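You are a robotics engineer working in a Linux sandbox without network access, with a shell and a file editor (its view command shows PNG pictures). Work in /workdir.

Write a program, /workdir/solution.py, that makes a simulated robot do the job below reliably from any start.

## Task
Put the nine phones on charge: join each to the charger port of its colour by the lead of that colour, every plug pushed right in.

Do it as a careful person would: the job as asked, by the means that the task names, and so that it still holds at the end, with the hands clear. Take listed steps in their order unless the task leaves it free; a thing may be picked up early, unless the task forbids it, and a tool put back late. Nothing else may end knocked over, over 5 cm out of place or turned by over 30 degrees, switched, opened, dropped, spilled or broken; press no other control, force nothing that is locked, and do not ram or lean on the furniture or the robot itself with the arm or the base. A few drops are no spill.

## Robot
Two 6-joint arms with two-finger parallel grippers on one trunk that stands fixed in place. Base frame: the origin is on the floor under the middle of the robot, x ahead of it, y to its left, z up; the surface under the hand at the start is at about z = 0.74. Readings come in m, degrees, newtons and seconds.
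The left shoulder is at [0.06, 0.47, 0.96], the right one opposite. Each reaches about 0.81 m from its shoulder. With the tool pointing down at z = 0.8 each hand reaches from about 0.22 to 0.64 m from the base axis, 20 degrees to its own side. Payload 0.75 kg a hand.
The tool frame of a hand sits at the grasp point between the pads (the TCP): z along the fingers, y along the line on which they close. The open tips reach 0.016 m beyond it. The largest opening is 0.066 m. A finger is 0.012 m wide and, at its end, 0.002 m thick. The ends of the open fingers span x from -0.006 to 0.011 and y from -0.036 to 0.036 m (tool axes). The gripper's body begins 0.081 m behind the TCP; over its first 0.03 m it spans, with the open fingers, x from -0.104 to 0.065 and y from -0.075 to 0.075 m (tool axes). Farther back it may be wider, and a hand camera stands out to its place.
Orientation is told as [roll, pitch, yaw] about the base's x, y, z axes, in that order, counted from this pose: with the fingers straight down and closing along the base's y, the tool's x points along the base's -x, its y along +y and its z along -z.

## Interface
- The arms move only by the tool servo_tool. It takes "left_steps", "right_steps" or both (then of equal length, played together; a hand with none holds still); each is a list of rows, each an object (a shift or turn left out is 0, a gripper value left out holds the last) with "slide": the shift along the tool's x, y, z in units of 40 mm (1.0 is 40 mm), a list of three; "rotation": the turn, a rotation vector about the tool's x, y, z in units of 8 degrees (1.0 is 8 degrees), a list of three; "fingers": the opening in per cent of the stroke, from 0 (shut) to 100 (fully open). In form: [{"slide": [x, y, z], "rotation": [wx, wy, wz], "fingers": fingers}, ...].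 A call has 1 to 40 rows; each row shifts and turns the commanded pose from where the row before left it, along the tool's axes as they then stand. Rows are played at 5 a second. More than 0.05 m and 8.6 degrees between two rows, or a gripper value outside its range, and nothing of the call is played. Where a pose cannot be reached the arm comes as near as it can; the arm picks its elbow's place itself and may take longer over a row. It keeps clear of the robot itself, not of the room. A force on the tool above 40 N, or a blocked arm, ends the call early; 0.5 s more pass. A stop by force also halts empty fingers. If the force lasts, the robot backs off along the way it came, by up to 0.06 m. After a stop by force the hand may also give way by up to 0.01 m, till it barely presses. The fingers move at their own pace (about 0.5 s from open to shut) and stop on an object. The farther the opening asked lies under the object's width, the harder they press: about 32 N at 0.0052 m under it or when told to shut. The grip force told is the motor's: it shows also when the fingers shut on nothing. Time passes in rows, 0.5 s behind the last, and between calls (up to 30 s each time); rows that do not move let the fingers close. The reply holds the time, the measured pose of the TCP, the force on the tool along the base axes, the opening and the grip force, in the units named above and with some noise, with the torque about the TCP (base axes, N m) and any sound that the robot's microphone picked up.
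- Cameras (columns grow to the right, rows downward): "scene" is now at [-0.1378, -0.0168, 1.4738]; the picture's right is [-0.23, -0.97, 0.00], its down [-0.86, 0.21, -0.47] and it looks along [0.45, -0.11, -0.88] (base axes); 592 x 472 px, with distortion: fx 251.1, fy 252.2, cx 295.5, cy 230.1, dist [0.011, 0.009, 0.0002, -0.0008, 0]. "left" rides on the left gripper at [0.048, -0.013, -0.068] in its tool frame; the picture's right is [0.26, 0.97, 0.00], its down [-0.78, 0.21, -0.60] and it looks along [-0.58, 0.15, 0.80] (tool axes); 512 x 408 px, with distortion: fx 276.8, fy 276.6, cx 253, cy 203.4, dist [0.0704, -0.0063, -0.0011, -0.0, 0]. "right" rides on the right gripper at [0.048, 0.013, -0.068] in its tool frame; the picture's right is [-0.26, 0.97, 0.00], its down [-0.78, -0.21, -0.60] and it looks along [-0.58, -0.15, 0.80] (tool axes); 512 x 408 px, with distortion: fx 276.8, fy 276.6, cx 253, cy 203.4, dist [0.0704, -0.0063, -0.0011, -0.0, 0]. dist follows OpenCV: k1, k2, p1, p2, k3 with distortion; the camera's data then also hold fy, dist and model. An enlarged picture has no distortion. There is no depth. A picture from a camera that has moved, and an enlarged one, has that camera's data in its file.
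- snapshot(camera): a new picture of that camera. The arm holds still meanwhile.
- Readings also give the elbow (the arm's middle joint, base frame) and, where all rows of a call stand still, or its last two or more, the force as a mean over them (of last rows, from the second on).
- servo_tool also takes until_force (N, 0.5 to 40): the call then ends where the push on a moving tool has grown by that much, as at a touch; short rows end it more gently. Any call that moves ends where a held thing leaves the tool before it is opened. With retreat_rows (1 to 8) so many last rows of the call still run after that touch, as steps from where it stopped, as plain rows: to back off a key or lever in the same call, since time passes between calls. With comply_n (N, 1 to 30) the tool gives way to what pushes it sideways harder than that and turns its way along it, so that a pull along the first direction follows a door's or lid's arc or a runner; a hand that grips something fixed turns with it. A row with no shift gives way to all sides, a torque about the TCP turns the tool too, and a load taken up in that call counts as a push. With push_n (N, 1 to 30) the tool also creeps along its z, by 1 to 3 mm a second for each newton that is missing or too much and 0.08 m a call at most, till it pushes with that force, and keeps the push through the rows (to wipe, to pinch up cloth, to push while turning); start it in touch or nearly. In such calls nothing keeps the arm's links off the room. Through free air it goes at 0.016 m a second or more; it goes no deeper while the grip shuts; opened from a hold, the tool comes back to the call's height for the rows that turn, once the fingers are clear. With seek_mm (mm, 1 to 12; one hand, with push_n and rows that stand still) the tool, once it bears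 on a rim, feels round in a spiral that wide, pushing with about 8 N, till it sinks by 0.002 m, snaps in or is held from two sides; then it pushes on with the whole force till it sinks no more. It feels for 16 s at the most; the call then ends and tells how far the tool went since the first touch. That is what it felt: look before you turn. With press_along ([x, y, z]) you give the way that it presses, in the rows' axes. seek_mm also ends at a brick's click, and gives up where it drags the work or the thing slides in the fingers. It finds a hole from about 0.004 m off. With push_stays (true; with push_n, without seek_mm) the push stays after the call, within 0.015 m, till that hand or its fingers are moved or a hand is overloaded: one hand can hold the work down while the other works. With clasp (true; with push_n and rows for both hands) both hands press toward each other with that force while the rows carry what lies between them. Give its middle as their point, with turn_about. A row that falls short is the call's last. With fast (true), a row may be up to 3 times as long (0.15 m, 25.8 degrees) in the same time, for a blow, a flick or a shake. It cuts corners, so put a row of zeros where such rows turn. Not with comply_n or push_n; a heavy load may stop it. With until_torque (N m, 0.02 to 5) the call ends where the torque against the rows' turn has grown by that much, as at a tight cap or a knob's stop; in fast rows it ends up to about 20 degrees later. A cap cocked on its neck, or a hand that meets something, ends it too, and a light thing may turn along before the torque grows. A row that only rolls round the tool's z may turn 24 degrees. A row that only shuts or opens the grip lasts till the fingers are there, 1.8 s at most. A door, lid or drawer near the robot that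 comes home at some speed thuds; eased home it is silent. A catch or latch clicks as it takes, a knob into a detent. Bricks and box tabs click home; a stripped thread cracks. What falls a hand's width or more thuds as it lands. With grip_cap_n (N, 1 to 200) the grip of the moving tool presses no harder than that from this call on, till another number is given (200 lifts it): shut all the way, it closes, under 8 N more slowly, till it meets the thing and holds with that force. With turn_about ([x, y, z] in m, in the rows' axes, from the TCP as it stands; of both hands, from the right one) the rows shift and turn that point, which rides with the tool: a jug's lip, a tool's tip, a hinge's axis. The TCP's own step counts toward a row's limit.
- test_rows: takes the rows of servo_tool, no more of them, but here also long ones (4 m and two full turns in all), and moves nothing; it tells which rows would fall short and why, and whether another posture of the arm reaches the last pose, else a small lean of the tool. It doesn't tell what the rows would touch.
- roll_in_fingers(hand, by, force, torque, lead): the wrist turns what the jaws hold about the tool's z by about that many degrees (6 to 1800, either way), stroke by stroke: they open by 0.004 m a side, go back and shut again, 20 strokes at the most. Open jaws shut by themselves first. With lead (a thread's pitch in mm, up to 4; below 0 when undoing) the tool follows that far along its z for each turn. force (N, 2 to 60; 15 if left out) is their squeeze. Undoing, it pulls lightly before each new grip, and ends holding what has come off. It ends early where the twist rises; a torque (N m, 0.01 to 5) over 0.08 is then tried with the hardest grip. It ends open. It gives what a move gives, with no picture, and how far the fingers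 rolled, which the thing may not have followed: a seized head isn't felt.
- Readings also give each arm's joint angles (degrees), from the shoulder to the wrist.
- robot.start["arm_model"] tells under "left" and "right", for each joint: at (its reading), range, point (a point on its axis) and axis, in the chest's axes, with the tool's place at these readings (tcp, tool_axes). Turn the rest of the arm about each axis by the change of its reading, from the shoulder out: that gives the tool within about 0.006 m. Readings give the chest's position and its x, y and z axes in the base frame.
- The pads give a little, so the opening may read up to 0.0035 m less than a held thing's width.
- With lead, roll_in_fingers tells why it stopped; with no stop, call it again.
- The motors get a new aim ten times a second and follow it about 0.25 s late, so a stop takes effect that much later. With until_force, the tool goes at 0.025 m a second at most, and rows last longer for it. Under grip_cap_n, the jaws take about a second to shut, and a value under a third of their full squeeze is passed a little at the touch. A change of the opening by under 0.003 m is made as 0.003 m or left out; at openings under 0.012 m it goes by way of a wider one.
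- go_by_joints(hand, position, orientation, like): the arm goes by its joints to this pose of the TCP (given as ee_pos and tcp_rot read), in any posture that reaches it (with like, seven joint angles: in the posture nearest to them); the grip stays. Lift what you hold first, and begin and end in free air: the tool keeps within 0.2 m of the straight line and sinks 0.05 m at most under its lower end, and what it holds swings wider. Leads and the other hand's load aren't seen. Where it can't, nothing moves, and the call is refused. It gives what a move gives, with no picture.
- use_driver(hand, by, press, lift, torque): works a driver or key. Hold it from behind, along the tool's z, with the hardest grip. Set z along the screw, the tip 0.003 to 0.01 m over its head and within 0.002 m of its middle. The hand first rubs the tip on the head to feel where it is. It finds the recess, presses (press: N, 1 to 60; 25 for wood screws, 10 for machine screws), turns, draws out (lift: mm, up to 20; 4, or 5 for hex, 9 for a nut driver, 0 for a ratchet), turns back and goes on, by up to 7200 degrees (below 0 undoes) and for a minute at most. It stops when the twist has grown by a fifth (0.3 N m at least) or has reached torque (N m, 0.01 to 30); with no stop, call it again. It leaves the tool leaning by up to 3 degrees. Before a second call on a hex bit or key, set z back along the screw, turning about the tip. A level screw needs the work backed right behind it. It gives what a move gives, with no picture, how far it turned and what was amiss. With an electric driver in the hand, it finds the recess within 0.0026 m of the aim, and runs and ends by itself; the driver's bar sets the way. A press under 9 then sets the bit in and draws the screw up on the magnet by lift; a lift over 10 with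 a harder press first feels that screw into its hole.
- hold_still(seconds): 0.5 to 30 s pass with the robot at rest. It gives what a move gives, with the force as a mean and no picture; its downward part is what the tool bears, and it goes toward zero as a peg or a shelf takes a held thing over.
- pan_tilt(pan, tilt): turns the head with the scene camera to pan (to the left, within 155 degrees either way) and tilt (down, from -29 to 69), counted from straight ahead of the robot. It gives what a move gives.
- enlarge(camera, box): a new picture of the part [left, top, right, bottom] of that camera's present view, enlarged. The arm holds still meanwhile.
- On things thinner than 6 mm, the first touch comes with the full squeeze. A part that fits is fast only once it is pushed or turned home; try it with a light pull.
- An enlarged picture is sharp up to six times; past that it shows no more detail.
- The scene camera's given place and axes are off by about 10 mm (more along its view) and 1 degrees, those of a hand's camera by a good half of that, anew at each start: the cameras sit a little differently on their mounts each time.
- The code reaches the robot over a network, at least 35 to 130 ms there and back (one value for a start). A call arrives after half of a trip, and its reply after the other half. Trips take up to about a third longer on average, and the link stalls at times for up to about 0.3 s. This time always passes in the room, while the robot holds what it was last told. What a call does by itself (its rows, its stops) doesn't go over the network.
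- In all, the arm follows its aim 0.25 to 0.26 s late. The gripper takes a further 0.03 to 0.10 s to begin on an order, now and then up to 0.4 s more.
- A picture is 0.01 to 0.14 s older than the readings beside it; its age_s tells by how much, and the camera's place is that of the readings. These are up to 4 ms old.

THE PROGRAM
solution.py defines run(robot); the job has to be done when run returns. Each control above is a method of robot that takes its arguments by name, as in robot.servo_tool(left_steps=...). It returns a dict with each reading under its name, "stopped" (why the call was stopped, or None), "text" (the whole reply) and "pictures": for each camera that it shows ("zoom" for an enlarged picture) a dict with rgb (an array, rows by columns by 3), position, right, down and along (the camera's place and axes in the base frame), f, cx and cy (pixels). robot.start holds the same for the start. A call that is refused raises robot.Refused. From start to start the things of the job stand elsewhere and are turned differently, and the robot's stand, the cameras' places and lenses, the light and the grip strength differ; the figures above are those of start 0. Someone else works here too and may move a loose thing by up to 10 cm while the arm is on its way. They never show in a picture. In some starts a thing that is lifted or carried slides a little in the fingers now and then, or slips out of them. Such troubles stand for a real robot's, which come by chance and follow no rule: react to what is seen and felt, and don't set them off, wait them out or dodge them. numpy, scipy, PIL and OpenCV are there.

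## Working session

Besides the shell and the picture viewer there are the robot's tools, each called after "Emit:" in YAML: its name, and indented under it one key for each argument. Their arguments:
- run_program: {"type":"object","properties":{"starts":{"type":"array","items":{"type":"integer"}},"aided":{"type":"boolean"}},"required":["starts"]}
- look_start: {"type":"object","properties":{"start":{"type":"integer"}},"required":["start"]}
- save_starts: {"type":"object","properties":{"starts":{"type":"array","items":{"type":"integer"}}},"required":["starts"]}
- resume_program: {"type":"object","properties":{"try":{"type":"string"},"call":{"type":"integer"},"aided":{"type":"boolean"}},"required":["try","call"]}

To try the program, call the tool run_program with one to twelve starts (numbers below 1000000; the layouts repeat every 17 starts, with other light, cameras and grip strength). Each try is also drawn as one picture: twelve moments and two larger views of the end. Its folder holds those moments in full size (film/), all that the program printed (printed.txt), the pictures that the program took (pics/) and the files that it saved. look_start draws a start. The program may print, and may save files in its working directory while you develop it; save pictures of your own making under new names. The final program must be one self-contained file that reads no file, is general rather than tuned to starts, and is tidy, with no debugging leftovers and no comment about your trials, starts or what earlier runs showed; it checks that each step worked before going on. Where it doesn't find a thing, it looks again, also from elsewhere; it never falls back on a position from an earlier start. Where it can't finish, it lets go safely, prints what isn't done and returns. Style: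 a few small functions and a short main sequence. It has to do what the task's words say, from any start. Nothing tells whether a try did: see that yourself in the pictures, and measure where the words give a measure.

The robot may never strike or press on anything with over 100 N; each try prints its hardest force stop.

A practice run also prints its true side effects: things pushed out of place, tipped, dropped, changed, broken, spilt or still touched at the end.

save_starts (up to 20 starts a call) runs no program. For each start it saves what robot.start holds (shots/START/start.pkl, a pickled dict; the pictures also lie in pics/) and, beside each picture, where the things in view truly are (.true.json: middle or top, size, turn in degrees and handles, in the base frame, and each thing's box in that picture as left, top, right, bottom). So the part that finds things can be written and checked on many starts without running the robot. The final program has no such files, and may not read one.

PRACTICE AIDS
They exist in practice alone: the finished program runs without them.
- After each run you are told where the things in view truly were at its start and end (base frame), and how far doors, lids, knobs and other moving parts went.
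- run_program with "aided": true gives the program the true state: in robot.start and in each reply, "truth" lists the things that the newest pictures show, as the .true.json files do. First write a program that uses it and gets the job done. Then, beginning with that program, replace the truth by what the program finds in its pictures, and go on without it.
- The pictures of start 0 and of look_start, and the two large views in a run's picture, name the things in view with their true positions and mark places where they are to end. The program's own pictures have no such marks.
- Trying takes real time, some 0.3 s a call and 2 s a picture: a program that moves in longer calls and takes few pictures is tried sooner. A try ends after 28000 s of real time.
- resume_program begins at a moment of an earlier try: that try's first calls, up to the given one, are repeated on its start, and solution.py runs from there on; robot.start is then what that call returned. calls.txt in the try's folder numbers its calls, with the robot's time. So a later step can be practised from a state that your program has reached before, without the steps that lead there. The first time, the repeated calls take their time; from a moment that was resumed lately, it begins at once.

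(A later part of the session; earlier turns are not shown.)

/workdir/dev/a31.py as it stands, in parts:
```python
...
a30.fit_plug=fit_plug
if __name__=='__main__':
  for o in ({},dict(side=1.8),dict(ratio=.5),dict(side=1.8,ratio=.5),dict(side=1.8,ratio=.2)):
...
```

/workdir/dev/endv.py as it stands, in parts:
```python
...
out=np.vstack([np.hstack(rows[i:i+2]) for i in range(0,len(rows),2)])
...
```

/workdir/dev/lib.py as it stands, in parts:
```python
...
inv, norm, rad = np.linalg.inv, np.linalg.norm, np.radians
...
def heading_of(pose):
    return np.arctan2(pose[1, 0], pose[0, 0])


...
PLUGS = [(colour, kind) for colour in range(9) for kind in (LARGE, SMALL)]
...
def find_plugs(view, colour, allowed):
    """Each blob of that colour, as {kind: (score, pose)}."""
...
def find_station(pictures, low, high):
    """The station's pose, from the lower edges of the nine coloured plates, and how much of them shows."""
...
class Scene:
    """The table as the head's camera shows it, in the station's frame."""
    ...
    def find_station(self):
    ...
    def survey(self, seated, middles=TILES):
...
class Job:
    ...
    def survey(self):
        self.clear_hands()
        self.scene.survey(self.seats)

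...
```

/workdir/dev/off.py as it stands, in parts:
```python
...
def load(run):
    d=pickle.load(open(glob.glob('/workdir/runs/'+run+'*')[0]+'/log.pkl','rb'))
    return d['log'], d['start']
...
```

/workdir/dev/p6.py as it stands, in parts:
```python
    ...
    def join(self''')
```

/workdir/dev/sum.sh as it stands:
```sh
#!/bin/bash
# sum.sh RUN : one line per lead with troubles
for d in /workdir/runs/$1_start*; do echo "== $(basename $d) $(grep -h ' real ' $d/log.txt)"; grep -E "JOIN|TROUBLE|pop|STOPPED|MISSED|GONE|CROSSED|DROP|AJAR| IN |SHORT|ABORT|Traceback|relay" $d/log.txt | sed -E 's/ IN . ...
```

Emit:
run_program:
  starts: [208,209,210,211]

```text
start 208: the program ran to its end; ended at 1057 s after 869 calls; force stops 0; side effects: none; picture: runs/042_start208/film.png
truly, at the start (base frame, m): red charging lead middle [0.245, 0.325, 0.742]; red large plug middle [0.325, 0.309, 0.744], turned -116.0 degrees; red small plug middle [0.305, 0.272, 0.743], turned -116.0 degrees; blue charging lead middle [0.412, -0.247, 0.742]; blue large plug middle [0.493, -0.258, 0.744], turned -112.0 degrees; blue small plug middle [0.475, -0.296, 0.743], turned -112.0 degrees; yellow charging lead middle [0.368, 0.459, 0.742]; yellow large plug middle [0.445, 0.485, 0.744], turned -86.0 degrees; yellow small plug middle [0.446, 0.443, 0.743], turned -86.0 degrees; green charging lead middle [0.533, -0.423, 0.742]; green large plug middle [0.589, -0.364, 0.744], turned -58.0 degrees; green small plug middle [0.609, -0.401, 0.743], turned -58.0 degrees; pink charging lead middle [0.351, -0.136, 0.742]; pink large plug middle [0.432, -0.126, 0.744], turned -98.0 degrees; pink small plug middle [0.424, -0.167, 0.743], turned -98.0 degrees; orange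 charging lead middle [0.668, 0.33, 0.742]
truly, at the end (base frame, m): red charging lead middle [0.421, 0.181, 0.772]; red large plug middle [0.47, 0.202, 0.762], turned -90.0 degrees; red small plug middle [0.51, 0.202, 0.797], turned -90.0 degrees; blue small plug middle [0.55, 0.159, 0.835], turned -90.0 degrees; yellow charging lead middle [0.422, 0.092, 0.777]; yellow large plug middle [0.47, 0.116, 0.762], turned -90.0 degrees; yellow small plug middle [0.51, 0.116, 0.797], turned -90.0 degrees; green charging lead middle [0.428, 0.073, 0.781]; green large plug middle [0.47, 0.073, 0.762], turned -90.0 degrees; pink charging lead middle [0.371, 0.004, 0.746]; pink large plug middle [0.47, 0.03, 0.762], turned -90.0 degrees; pink small plug middle [0.394, -0.089, 0.743], turned -144.0 degrees; orange charging lead middle [0.416, -0.345, 0.743]; orange large plug middle [0.5, -0.33, 0.745], turned -96.0 degrees; orange small plug middle [0.482, -0.397, 0.743], turned -112.0 degrees; teal charging lead middle [0.382, -0.5, 0.742]
Trouble: the pink small plug is not where it was.
Trouble: the pink small plug is not where it was.
Trouble: the pink small plug is not where it was.
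Trouble: the pink small plug is not where it was.
Trouble: the pink small plug is not where it was.
Trouble: the pink small plug is not where it was.
Trouble: the pink small plug is not where it was.
Trouble: the pink small plug is not where it was.
Trouble: the pink small plug is not where it was.
Trouble: the pink small plug is not where it was.
aborted

start 209: the program ran to its end; ended at 1463 s after 1404 calls; force stops 4, the hardest at 40 N; side effects: none; picture: runs/042_start209/film.png
truly, at the start (base frame, m): red charging lead middle [0.295, 0.07, 0.742]; red large plug middle [0.36, 0.121, 0.744], turned -67.0 degrees; red small plug middle [0.374, 0.081, 0.743], turned -67.0 degrees; blue charging lead middle [0.414, -0.357, 0.745]; blue large plug middle [0.489, -0.324, 0.744], turned -82.0 degrees; blue small plug middle [0.492, -0.366, 0.743], turned -82.0 degrees; yellow charging lead middle [0.306, 0.385, 0.742]; yellow large plug middle [0.385, 0.364, 0.744], turned -119.0 degrees; yellow small plug middle [0.362, 0.329, 0.743], turned -119.0 degrees; green charging lead middle [0.543, -0.387, 0.742]; green large plug middle [0.616, -0.349, 0.744], turned -77.0 degrees; green small plug middle [0.623, -0.391, 0.743], turned -77.0 degrees; pink charging lead middle [0.319, -0.285, 0.742]; pink large plug middle [0.394, -0.317, 0.744], turned -128.0 degrees; pink small plug middle [0.367, -0.349, 0.743], turned -128.0 degrees; orange charging lead middle [0.579, 0.187, 0.742]
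truly, at the end (base frame, m): red charging lead middle [0.421, 0.081, 0.771]; red large plug middle [0.469, 0.102, 0.762], turned -90.0 degrees; red small plug middle [0.51, 0.102, 0.797], turned -90.0 degrees; blue charging lead middle [0.454, 0.046, 0.795]; blue large plug middle [0.47, 0.059, 0.762], turned -90.0 degrees; yellow charging lead middle [0.422, -0.003, 0.769]; yellow large plug middle [0.47, 0.016, 0.762], turned -90.0 degrees; yellow small plug middle [0.51, 0.016, 0.797], turned -90.0 degrees; green charging lead middle [0.456, -0.041, 0.789]; green large plug middle [0.47, -0.027, 0.762], turned -90.0 degrees; pink charging lead middle [0.421, -0.091, 0.774]; pink large plug middle [0.47, -0.07, 0.762], turned -90.0 degrees; orange charging lead middle [0.454, -0.128, 0.787]; orange large plug middle [0.47, -0.113, 0.762], turned -90.0 degrees; orange small plug middle [0.55, -0.113, 0.835], turned -90.0 degrees; teal charging lead middle [0.424, -0.178, 0.767]
Trouble: the red large plug does not go in.

start 210: the program ran to its end; ended at 1326 s after 1165 calls; force stops 2, the hardest at 40 N; side effects: none; picture: runs/042_start210/film.png
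truly, at the start (base frame, m): red charging lead middle [0.281, 0.351, 0.742]; red large plug middle [0.362, 0.342, 0.744], turned -111.0 degrees; red small plug middle [0.345, 0.304, 0.743], turned -111.0 degrees; blue charging lead middle [0.449, -0.294, 0.742]; blue large plug middle [0.528, -0.272, 0.744], turned -89.0 degrees; blue small plug middle [0.526, -0.314, 0.743], turned -89.0 degrees; yellow charging lead middle [0.351, 0.383, 0.742]; yellow large plug middle [0.421, 0.415, 0.744], turned -70.0 degrees; yellow small plug middle [0.433, 0.374, 0.743], turned -70.0 degrees; green charging lead middle [0.625, -0.311, 0.742]; green large plug middle [0.706, -0.304, 0.744], turned -100.0 degrees; green small plug middle [0.697, -0.345, 0.743], turned -100.0 degrees; pink charging lead middle [0.234, -0.219, 0.741]; pink large plug middle [0.316, -0.214, 0.744], turned -102.0 degrees; pink small plug middle [0.305, -0.255, 0.743], turned -102.0 degrees; orange charging lead middle [0.565, 0.301, 0.742]
truly, at the end (base frame, m): red charging lead middle [0.421, 0.182, 0.772]; red large plug middle [0.47, 0.202, 0.762], turned -90.0 degrees; red small plug middle [0.51, 0.202, 0.797], turned -90.0 degrees; blue charging lead middle [0.456, 0.145, 0.794]; blue large plug middle [0.47, 0.159, 0.762], turned -90.0 degrees; yellow charging lead middle [0.416, 0.113, 0.774]; yellow large plug middle [0.47, 0.116, 0.762], turned -90.0 degrees; yellow small plug middle [0.51, 0.116, 0.797], turned -90.0 degrees; green charging lead middle [0.455, 0.058, 0.788]; green large plug middle [0.47, 0.073, 0.762], turned -90.0 degrees; pink charging lead middle [0.421, 0.01, 0.77]; orange charging lead middle [0.455, -0.028, 0.792]; orange large plug middle [0.47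, -0.013, 0.762], turned -90.0 degrees; orange small plug middle [0.55, -0.013, 0.835], turned -90.0 degrees; teal charging lead middle [0.422, -0.077, 0.768]; teal large plug middle [0.47, -0.056, 0.762], turned -90.0 degrees
Trouble: a pose is out of the right arm's reach.

start 211: the program ran to its end; ended at 1177 s after 1137 calls; force stops 3, the hardest at 40 N; side effects: none; picture: runs/042_start211/film.png
truly, at the start (base frame, m): red charging lead middle [0.341, 0.243, 0.742]; red large plug middle [0.421, 0.23, 0.744], turned -114.0 degrees; red small plug middle [0.402, 0.193, 0.743], turned -114.0 degrees; blue charging lead middle [0.502, -0.295, 0.742]; blue large plug middle [0.584, -0.292, 0.744], turned -103.0 degrees; blue small plug middle [0.573, -0.332, 0.743], turned -103.0 degrees; yellow charging lead middle [0.47, 0.376, 0.742]; yellow large plug middle [0.544, 0.411, 0.744], turned -79.0 degrees; green charging lead middle [0.435, -0.418, 0.742]; green large plug middle [0.498, -0.367, 0.744], turned -66.0 degrees; green small plug middle [0.514, -0.406, 0.743], turned -66.0 degrees; pink charging lead middle [0.333, -0.308, 0.742]; pink large plug middle [0.4, -0.261, 0.744], turned -70.0 degrees; pink small plug middle [0.412, -0.301, 0.743], turned -70.0 degrees; orange charging lead middle [0.555, 0.317, 0.742]; orange large plug middle [0.635, 0.301, 0.744], turned -116.0 degrees
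truly, at the end (base frame, m): red charging lead middle [0.422, 0.131, 0.769]; red large plug middle [0.47, 0.152, 0.762], turned -90.0 degrees; red small plug middle [0.51, 0.152, 0.797], turned -90.0 degrees; blue charging lead middle [0.457, 0.094, 0.791]; blue large plug middle [0.47, 0.109, 0.762], turned -90.0 degrees; yellow charging lead middle [0.422, 0.044, 0.77]; yellow large plug middle [0.47, 0.066, 0.762], turned -90.0 degrees; green charging lead middle [0.453, 0.007, 0.788]; green large plug middle [0.47, 0.023, 0.762], turned -90.0 degrees; pink charging lead middle [0.422, -0.042, 0.77]; pink large plug middle [0.47, -0.02, 0.762], turned -90.0 degrees; orange charging lead middle [0.454, -0.079, 0.789]; orange large plug middle [0.47, -0.063, 0.762], turned -90.0 degrees; orange small plug middle [0.55, -0.063, 0.835], turned -90.0 degrees; teal charging lead middle [0.424, -0.124, 0.762]; teal large plug middle [0.469, -0.106, 0.762], turned -90.0 degrees
```

```bash
cd /workdir; dev/sum.sh 042; cat > dev/a52.py <<'EOF'
import re,glob,sys,numpy as np
for f in sorted(glob.glob(f'/workdir/runs/{sys.argv[1]}_start*/log.txt')):
    P=[]; out=[]
    for l in open(f):
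        p=re.match(r'(\d+) +press (\d+) \[(.*?)\] \[(.*?)\] (\S+)',l)
        if p: P.append((int(p[2]),np.array(p[3].split(),float),np.linalg.norm(np.array(p[4].split(','),float)),int(p[5])))
        m=re.match(r'(\d+) +IN \[(.*?)\]',l)
        if m:
            if P[-1][3]==P[-2][3]: out.append('%d:%+.1f F%.0f>%.0f r%+.1f'%(P[-2][0],P[-1][1][0]-P[-2][1][0],P[-2][2],P[-1][2],float(m[2].split()[0])-P[-1][1][0]))
            else: out.append('%d: - F%.0f'%(P[-1][0],P[-1][2]))
    print(f.split('/')[3]); print(' L',' | '.join(out[::2])); print(' S',' | '.join(out[1::2]))
EOF
python dev/a52.py 042; cd dev; python endv.py 042
```

```text
== 042_start208 869 real 1834 cpu 80
(pink) (white) (orange) (orange) (teal) (teal) 199 red: + 244 red: + 283 blue: (blue) + 349 blue: + 389 yellow: + 434 yellow: + 475 green: (green) + 542 green: m + 593 pink: + 637 pink: 646 ! pink small is not where it was 647 pink: 655 ! pink small is not where it was 656 pink: 663 ! pink small is not where it was 664 pink: 679 TEXT 814.1 heard: pop + 710 pink: 718 ! pink small is not where it was 719 pink: 726 ! pink small is not where it was 727 pink: 735 ! pink small is not where it was 736 pink: 751 TEXT 908.1 heard: pop + 781 pink: 790 ! pink small is not where it was 791 pink: 799 ! pink small is not where it was 800 pink: 808 ! pink small is not where it was 809 pink: 821 TEXT 998.9 heard: pop + 852 pink: 860 ! pink small is not where it was 861 pink: 869 ! pink small is not where it was 869 ABORTED 
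== 042_start209 1404 real 2640 cpu 94
(red) (white) (yellow) (yellow) (orange) (orange) (teal) (teal) 245 red: m 294 STOPPED stopped in row 2 (left hand): the force on the tool passed its limit at 40 N ( m m m 337 STOPPED stopped in row 2 (left hand): the force on the tool passed its limit at 40 N ( m m m m m m m m 430 ! red large does not go in 437 red: + 481 red: m + 534 blue: (blue) + 603 blue: + 646 yellow: (orange) + 716 yellow: m m m m m + 815 green: (orange) + 888 green: + 929 pink: m m + 996 pink: + 1038 orange: + 1084 orange: + 1126 teal: + 1172 teal: + 1214 white: + 1259 white: + 1294 purple: m m + 1362 purple: + 
== 042_start210 1165 real 2323 cpu 87
(white) (white) (orange) (orange) (teal) (teal) 196 red: + 243 red: + 282 blue: (blue) + 349 blue: m + 398 yellow: + 444 yellow: m m + 499 green: (green) + 568 green: + 611 pink: 637 TROUBLE a pose is out of the right arm's reach 644 pink: + 691 pink: m m + 750 orange: + 795 orange: + 835 teal: (purple) + 908 teal: + 948 white: (purple) m + 1028 white: m + 1078 purple: + 1126 purple: + 
== 042_start211 1137 real 2190 cpu 79
(white) (orange) (orange) (teal) (teal) 172 red: 192 CROSSED + 219 red: m m + 280 blue: (blue) + 350 blue: + 391 yellow: + 438 yellow: m m + 499 green: (green) + 569 green: + 611 pink: + 655 pink: + 696 orange: m + 750 orange: + 790 teal: m m m + 857 teal: + 897 white: + 944 white: + 987 AJAR the white small 999 STOPPED stopped in row 2 (right hand): the held thing left the tool; the commanded pos 1003 purple: m m m m + 1097 purple: + 
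042_start208
 L 21:+0.1 F26>29 r-0.0 | 21:+0.2 F21>27 r-0.2 | 21:+0.3 F23>31 r-0.0 | 21:+0.1 F24>27 r-0.0 | 21:+0.3 F20>24 r-0.4 | 21:+0.4 F23>35 r-0.3
 S 21:+0.1 F25>28 r-0.2 | 17:+0.4 F24>32 r-0.2 | 21:-0.1 F28>32 r-0.1 | 21:+0.1 F27>33 r-0.1 | 21:+0.5 F23>34 r-0.3 | 21:+0.3 F19>34 r-0.2
042_start209
 L 17:+1.0 F19>36 r-0.3 | 21: - F31 | 21: - F29 | 21:+0.3 F24>28 r-0.2 | 21:+0.2 F23>29 r-0.0 | 21:+0.3 F20>31 r-0.2 | 21:+0.3 F23>27 r-0.3 | 21:+0.3 F20>28 r-0.3 | 17:+0.2 F19>27 r-0.2
 S 21:+0.5 F21>29 r-0.5 | 21:+0.1 F28>38 r-0.6 | 21:+0.2 F25>36 r-0.4 | 21:+0.6 F26>18 r-0.3 | 21:+0.2 F24>27 r-0.6 | 21:+0.3 F25>30 r-0.5 | 17:+0.1 F19>31 r-0.3 | 17:+0.3 F21>32 r-0.2 | 17:+0.3 F20>30 r-0.3
042_start210
 L 17:+1.0 F19>33 r-0.1 | 21:+0.3 F21>30 r-0.2 | 21:+1.7 F18>27 r-0.1 | 25: - F30 | 21:-0.2 F21>4 r-0.1 | 25:+0.1 F28>31 r-0.4 | 25: - F34 | 21:+0.2 F21>32 r-0.2 | 21:+0.3 F24>29 r-0.4
 S 21:+0.2 F29>28 r-0.2 | 17:+0.3 F25>37 r-0.5 | 21: - F31 | 21:-0.1 F21>4 r-0.1 | 17:+0.2 F28>38 r-0.2 | 21: - F31 | 21:+0.2 F27>32 r-0.4 | 21: - F31 | 17:+0.3 F24>29 r-0.3
042_start211
 L 21: - F29 | 21:+0.2 F25>29 r-0.2 | 21:+0.1 F26>29 r-0.2 | 25: - F39 | 21:+0.1 F28>6 r-0.1 | 21:+0.1 F27>28 r-0.1 | 25: - F36 | 17:+0.4 F20>30 r-0.3 | 21:+0.7 F21>28 r-0.2
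 S 21:+0.3 F24>29 r-0.2 | 21:+0.4 F25>27 r-0.9 | 21: - F30 | 25:+0.3 F14>15 r-0.3 | 21:+0.0 F26>35 r-0.1 | 21:+0.5 F24>18 r-0.3 | 21:+0.1 F21>29 r-0.3 | 21:+0.1 F26>28 r-0.4 | 21:+0.0 F22>27 r-0.4
```

```bash
cd /workdir; sed -n '/^637 /,/^665 /p' runs/042_start208/log.txt | cut -c1-150; cat dev/show2.py; cat dev/a48.py; python - <<'EOF'
import pickle
L=pickle.load(open('/workdir/runs/042_start208/log.pkl','rb'))['log']
print([(e['call'],e['cam']) for e in L if e['tag']=='pic' and 636<=e['call']<=648])
EOF
```

```text
637    fit 0.85 [-0.49  0.1   0.54 -0.9   0.29 -0.42]
637 === JOIN pink 708.7 756.2
641 locate pink {'small plug': (array([-14.07,   0.  ]), 0)}
644    fit 0.47 [ 4.79 -2.16 -8.63  0.19 20.62 -5.73]
644    spot 0.58 [10.79 -1.15 -8.63]
646    fit 0.43 [  8.92   0.71 -12.01   0.9   20.63   2.59]
646    spot 0.55 [ 14.74   4.68 -12.01]
646 TROUBLE the pink small plug is not where it was
647 === JOIN pink 773.1 761.5
650 locate pink {'small plug': (array([-14.07,   0.  ]), 0)}
653    fit 0.47 [ 2.41 -3.09 -6.11 -4.01 22.14 -7.37]
653    spot 0.57 [ 9.41 -2.08 -6.11]
655    fit 0.45 [ 4.96  0.02 -6.42 -0.13 20.42 -6.17]
655    spot 0.58 [11.88  4.59 -6.42]
655 TROUBLE the pink small plug is not where it was
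656 === JOIN pink 784.3 761.5
659 locate pink {'small plug': (array([-14.07,   0.  ]), 0)}
663    fit 0.45 [  7.26   1.94 -10.05   0.57  23.73   3.89]
663    spot 0.58 [ 12.97   6.74 -10.05]
663 TROUBLE the pink small plug is not where it was
664 === JOIN pink 795.1 761.5
667    fit 0.82 [-0.38  0.1   0.94 -0.69  0.26 -0.52]
673    at grip [-1.08 -0.9  -0.83 -0.   -0.3  -0.13] [-5.5, -10.2, 3.4]
676    pull 5 [ 7.91 -0.11  0.76] 0
677    pull 9 [ 7.52 -0.14  0.8 ] 0
678    pull 13 [ 4.91 -0.13  1.01] 0
679   TEXT 814.1 heard: pop
679    pull 17 [-46.75  30.83  -5.7 ] 1
688    held 1.0 [ 0.93  0.03 -0.17  0.03  0.35 -0.23] 0.0148
688    viewpoint (-20, 4, 0) 6.0
690    port 1.0 0.93 [-0.23  0.45  0.24 -0.09  0.01  0.  ] nose [-19.8    4.26  -0.15]
690    viewpoint (-13, 4, -2) 6.0
692    port 1.0 0.93 [-0.37  0.13  0.12 -0.1   0.03  0.01] nose [-11.55   4.71  -2.81]
696      gap 4 [-3.2   0.04 -0.57]
697      gap 2 [-3.4  -1.4  -2.44]
698      gap 0 [-1.18  0.56  0.23]
699      gap 0 [-0.81  0.31 -0.31]
700      gap 0 [-0.42  0.29  0.94]
701    press 5 [ 2.38 -0.08  0.76] [-10.9, -9.6, 3.3] 1
702    press 9 [3.22 0.48 0.88] [-15.6, -12.3, 3.8] 1
703    press 13 [4.63 0.42 0.59] [-19.4, -15.3, 4.0] 1
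704    press 17 [5.13 0.74 0.88] [-22.7, -14.0, 3.2] 1
705   TEXT 844.2 heard: snap
705    press 21 [9.61 0.23 0.72] [-21.3, -9.8, -0.3] 2
706    press 25 [10.08  0.49  0.52] [-28.9, -18.0, 2.6] 2
707    IN [9.79 0.11 0.81] [-0.3  0. ] 0.8
710    fit 0.96 [-0.85 -0.12  0.65 -0.3   0.87 -0.49]
710 === JOIN pink 795.1 850.3
714 locate pink {'small plug': (array([-14.07,   0.  ]), 0)}
718    fit 0.44 [-5.13  0.95  6.57 -1.74  0.99 -0.25]
718    spot 0.55 [0.74 4.46 6.57]
718 TROUBLE the pink small plug is not where it was
719 === JOIN pink 866.6 855.5
722 locate pink {'small plug': (array([-14.07,   0.  ]), 0)}
725    fit 0.43 [ 3.47 -0.49 -7.37 -1.84 22.22 -1.97]
725    spot 0.53 [ 9.47  0.52 -7.37]
726 TROUBLE the pink small plug is not where it was
727 === JOIN pink 877.8 855.5
730 locate pink {'small plug': (array([-14.07,   0.  ]), 0)}
733    fit 0.44 [ 4.69  0.48 -7.7  -1.52 21.2  -7.82]
733    spot 0.56 [11.56  4.02 -7.7 ]
735    fit 0.44 [-0.77  0.69  3.66  0.57  2.61 -0.2 ]
735    spot 0.57 [6.11 3.66 3.66]
735 TROUBLE the pink small plug is not where it was
736 === JOIN pink 889.4 855.5
739    fit 0.9 [-0.72 -0.1   0.65 -0.24  0.86 -0.44]
745    at grip [ 2.36 -1.49  2.56  0.15  0.11  0.24] [0.3, 1.9, -4.1]
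748    pull 5 [ 8.46 -0.37  3.73] 1
749    pull 9 [ 8.27 -0.46  3.79] 1
750    pull 13 [ 6.35 -0.16  3.84] 1
751   TEXT 908.1 heard: pop
751    pull 17 [-52.07  35.87  -0.77] 2
760    held 1.0 [-0.04  0.09 -3.24 -0.2   0.47 -0.16] 0.0148
760    viewpoint (-20, 4, 0) 6.0
762    port 1.0 0.93 [-0.97  0.06  0.39 -0.13  0.02 -0.  ] nose [-19.11   3.14  -2.15]
762    viewpoint (-13, 4, -2) 6.0
764    port 1.0 0.93 [-1.14  0.37  0.54 -0.13  0.04  0.  ] nose [-11.83   3.56  -3.16]
768      gap 4 [-2.67  0.11 -0.04]
769      gap 2 [-2.06  1.59 -0.85]
770      gap 0 [-0.62  0.8   0.97]
771      gap 0 [-0.53 -0.05  0.07]
772    press 5 [1.4  0.06 0.32] [-11.8, -13.6, 2.8] 2
773    press 9 [3.14 0.89 0.25] [-16.5, -16.0, 2.8] 2
774    press 13 [3.72 1.05 0.31] [-19.6, -15.1, 2.6] 2
775    press 17 [4.65 0.8  0.15] [-22.6, -16.4, 2.4] 2
776   TEXT 937.6 heard: snap
776    press 21 [ 8.98  0.4  -0.1 ] [-21.6, -8.9, 0.3] 3
777    press 25 [ 9.35  0.66 -0.2 ] [-29.8, -18.5, 3.5] 3
778    IN [9.02 0.23 0.21] [-0.3  0. ] 0.0
781    fit 0.99 [-0.53 -0.11  0.51 -0.41  0.28 -0.53]
781 === JOIN pink 889.4 943.1
785 locate pink {'small plug': (array([-14.07,   0.  ]), 0)}
788    fit 0.43 [ 0.43  1.32 -1.42  0.42 21.57 -4.67]
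788    spot 0.58 [ 8.23  4.4  -1.42]
790    fit 0.45 [ 6.35  1.58 -7.09  0.17 21.68 -2.87]
790    spot 0.58 [14.1   5.28 -7.09]
790 TROUBLE the pink small plug is not where it was
791 === JOIN pink 959.7 948.4
794 locate pink {'small plug': (array([-14.07,   0.  ]), 0)}
797    fit 0.39 [-0.15 -2.14 -5.62 -0.62 21.8  -6.48]
797    spot 0.57 [ 6.85 -1.13 -5.62]
799    fit 0.54 [  8.17  -1.18 -12.81  -0.37  24.09  -3.57]
799    spot 0.56 [ 15.17  -0.17 -12.81]
799 TROUBLE the pink small plug is not where it was
800 === JOIN pink 971.1 948.4
803 locate pink {'small plug': (array([-14.07,   0.  ]), 0)}
806    fit 0.42 [ 2.11  0.91  0.71  2.61  2.52 -0.13]
806    spot 0.54 [7.95 4.18 0.71]
808    fit 0.48 [ 0.26  0.75 -5.62  0.67 25.44  2.89]
808    spot 0.54 [ 6.12  3.82 -5.62]
808 TROUBLE the pink small plug is not where it was
809 === JOIN pink 982.6 948.4
812    fit 0.85 [-0.72  0.05  0.54 -0.3   0.46 -0.5 ]
816    at grip [-0.31  0.05 -0.34  0.01  0.    0.12] [-6.6, -12.7, 2.9]
819    pull 5 [7.75 0.16 0.95] 2
820    pull 9 [ 6.78 -0.23  1.  ] 2
821   TEXT 998.9 heard: pop
821    pull 13 [-38.15  27.22  -3.91] 3
830    held 1.0 [ 0.73  0.06 -0.5  -0.16 -0.04 -0.42] 0.0148
830    viewpoint (-20, 4, 0) 6.0
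832    port 1.0 0.93 [-0.74  0.05  0.36 -0.11  0.02 -0.  ] nose [-19.21   4.54  -2.29]
832    viewpoint (-13, 4, -2) 6.0
834    port 1.0 0.93 [-0.84 -0.12  0.35 -0.13  0.04  0.  ] nose [-11.16   5.1   -1.26]
838      gap 4 [-3.88  1.16  0.03]
839      gap 2 [-3.33  0.47 -0.65]
840      gap 0 [-0.09  1.02  0.3 ]
841      gap 0 [-0.29  0.33  0.3 ]
842      gap 0 [-0.07  0.03  0.34]
843    press 5 [2.03 0.89 0.38] [-13.9, -14.5, 3.4] 3
844    press 9 [3.12 1.36 0.23] [-18.8, -16.7, 4.5] 3
845    press 13 [3.62 1.37 0.23] [-15.8, -7.3, 1.9] 3
846    press 17 [4.43 1.32 0.23] [-14.9, -2.2, 1.0] 3
847   TEXT 1028.8 heard: snap
847    press 21 [8.78 1.06 0.43] [-17.9, -4.7, -1.6] 4
848    press 25 [9.04 1.18 0.18] [-28.7, -17.6, 1.3] 4
849    IN [8.8  0.76 0.49] [-0.3  0. ] -0.2
852    fit 1.0 [-0.64  0.39  0.34 -0.22  0.58 -0.52]
852 === JOIN pink 982.6 1034.0
856 locate pink {'small plug': (array([-14.07,   0.  ]), 0)}
860    fit 0.51 [ 1.52  1.65 -5.37  1.79 22.16  1.19]
860    spot 0.56 [ 7.28  5.85 -5.37]
860 TROUBLE the pink small plug is not where it was
861 === JOIN pink 1050.0 1039.3
864 locate pink {'small plug': (array([-14.07,   0.  ]), 0)}
867    fit 0.54 [ 2.54  1.07 -9.02  0.98 26.17  1.82]
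867    spot 0.57 [ 9.54  2.08 -9.02]
869    fit 0.46 [  9.79   0.28 -15.11  -2.43  26.35  -0.9 ]
869    spot 0.57 [ 16.79   1.29 -15.11]
869 TROUBLE the pink small plug is not where it was
869 ABORTED
869 real 1834 cpu 80
"""show2.py RUN_startN calls RUN_startM calls ... : montage of logged pictures with the last fits drawn"""
import sys, pickle, cv2, numpy as np, glob
from tools import montage
opts=dict(a.split('=') for a in sys.argv[1:] if '=' in a); ims=[]
for a in sys.argv[1:]:
    if '=' in a: continue
    if '_' in a:
        run=glob.glob('/workdir/runs/'+a+'*')[0]; log=pickle.load(open(run+'/log.pkl','rb'))['log']; pics={e['call']:e for e in log if e['tag']=='pic'}; continue
    for c in [c for c in pics if int(a.split('-')[0])<=c<=int(a.split('-')[1])] if '-' in a else [max(c for c in pics if c<=int(a))]:
        e=pics[c]; im=cv2.imdecode(e['pic']['rgb'],1); im=np.clip(im*float(opts.get('gain',1.3)),0,255).astype('u1')
        F=[f for f in log if f['tag']=='fit' and f['pic']==c]
        for f in ([max(F,key=lambda f:f['share'])] if F and opts.get('all')!='1' else F) if opts.get('fits','1')=='1' else []:
            for u,v in zip(f['px'],f['found']):
                cv2.circle(im,tuple((u*16).astype(int)),20,(0,255,0) if np.linalg.norm(u-v)<1.5 else (255,0,255),-1,cv2.LINE_AA,4)
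        if e['cam']!='scene': im=im[::-1,::-1].copy()
        cv2.putText(im,run.split('start')[1]+':'+str(c),(3,22),0,.8,(0,255,255),2); ims.append(im)
montage(ims,'/workdir/tmp/a.png',int(opts.get('cols',4)),float(opts.get('scale',.75)))
"""a48.py RUN calls: label image beside the survey"""
import sys, pickle, cv2, numpy as np
from lib import *
from tools import montage
ims=[]; o=dict(y0=900,w=340,x0=0,h=600,cols=6,scale=0.8); cache={}
for a in sorted(sys.argv[1:],key=lambda a:"=" not in a):
    if '=' in a: k,v=a.split('='); o[k]=float(v) if k=='scale' else int(v); continue
    if '_' in a: run=a; continue
    if run not in cache: cache[run]=[e for e in pickle.load(open(f'/workdir/runs/{run}/log.pkl','rb'))['log'] if e['tag']=='survey']
    e=min(cache[run],key=lambda e:abs(e['call']-int(a))); im=cv2.imdecode(e['rgb'],1)
    L=name_colours(im[:,:,::-1].astype(np.float32)/110); pal=np.vstack([TINTS*110,[[0,0,0]]]).clip(0,255); pal[WOOD]=60
    lab=pal[L][:,:,::-1].astype('u1')
    for i in (im,lab): ims.append(i[o['x0']:o['x0']+o['h'],o['y0']:o['y0']+o['w']].copy())
    w=im[100:500,1150:1220].reshape(-1,3)[:,::-1]/110; print(run,np.percentile(w,[10,50,90],axis=0).round(2).tolist())
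montage(ims,'/workdir/tmp/a.png',o['cols'],o['scale'])
[(637, 'right'), (639, 'scene'), (640, 'scene'), (641, 'scene'), (643, 'left'), (644, 'left'), (645, 'left'), (646, 'left'), (648, 'scene')]
```

```bash
cd /workdir/dev; cat > a53.py <<'EOF'
"""a53.py RUN call colour nseated: replay a survey and list blobs"""
import sys, pickle, cv2, numpy as np
import lib; from lib import *
np.set_printoptions(precision=2,suppress=True)
def replay(run, call, seated, log=None):
    log=log or pickle.load(open(f'/workdir/runs/{run}/log.pkl','rb'))['log']
    pics=[e for e in log if e['tag']=='pic' and e['cam']=='scene']
    def shot(e): return {**e['pic'],'rgb':cv2.imdecode(e['pic']['rgb'],1)[:,:,::-1]}
    it=iter(pics)
    class R:
        def pan_tilt(s,**k): pass
        def snapshot(s,**k): return {'pictures':{'scene':shot(next(it))}}
        def enlarge(s,**k): return {'pictures':{'zoom':shot(next(it))}}
    S=Scene(R()); S.find_station()
    it=iter([e for e in pics if call-2<=e['call']<=call]); S.survey(seated); return S
if __name__=='__main__':
    run,call,colour,n=sys.argv[1],*map(int,sys.argv[2:5])
    S=replay(run,call,PLUGS[:n]); print(S.station[:3,3],np.degrees(heading_of(S.station)))
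    for b in find_plugs(S.view,colour,S.open): print({k.name:(round(s,2),p[:2,3]*1e3,round(np.degrees(heading_of(p)))) for k,(s,p) in b.items()})
    im=np.clip(S.view.rgb*120,0,255).astype('u1')[:,:,::-1]
    m=((S.view.labels==colour)&S.open); im2=(im*(0.35+0.65*S.open[...,None])).astype('u1'); im2[m]=(255,0,255)
    crop=lambda i:cv2.resize(i[::-1,::-1][230:480,400:820],None,fx=2.3,fy=2.3,interpolation=cv2.INTER_NEAREST)
    cv2.imwrite('/workdir/tmp/a.png',np.hstack([crop(im),crop(im2)]))
EOF
python a53.py 042_start208 641 4 9
```

```text
[0.49 0.03 0.76] 2.0
{'large plug': (0.38, array([-150.86,  -40.89]), -84), 'small plug': (0.46, array([-154.83,  -24.97]), 126)}
{'large plug': (0.61, array([ -91.45, -101.  ]), 114), 'small plug': (0.65, array([ -92.04, -101.93]), 114)}
{'large plug': (0.41, array([-14.05,   0.  ]), 0), 'small plug': (0.55, array([-14.07,   0.  ]), 0)}
```

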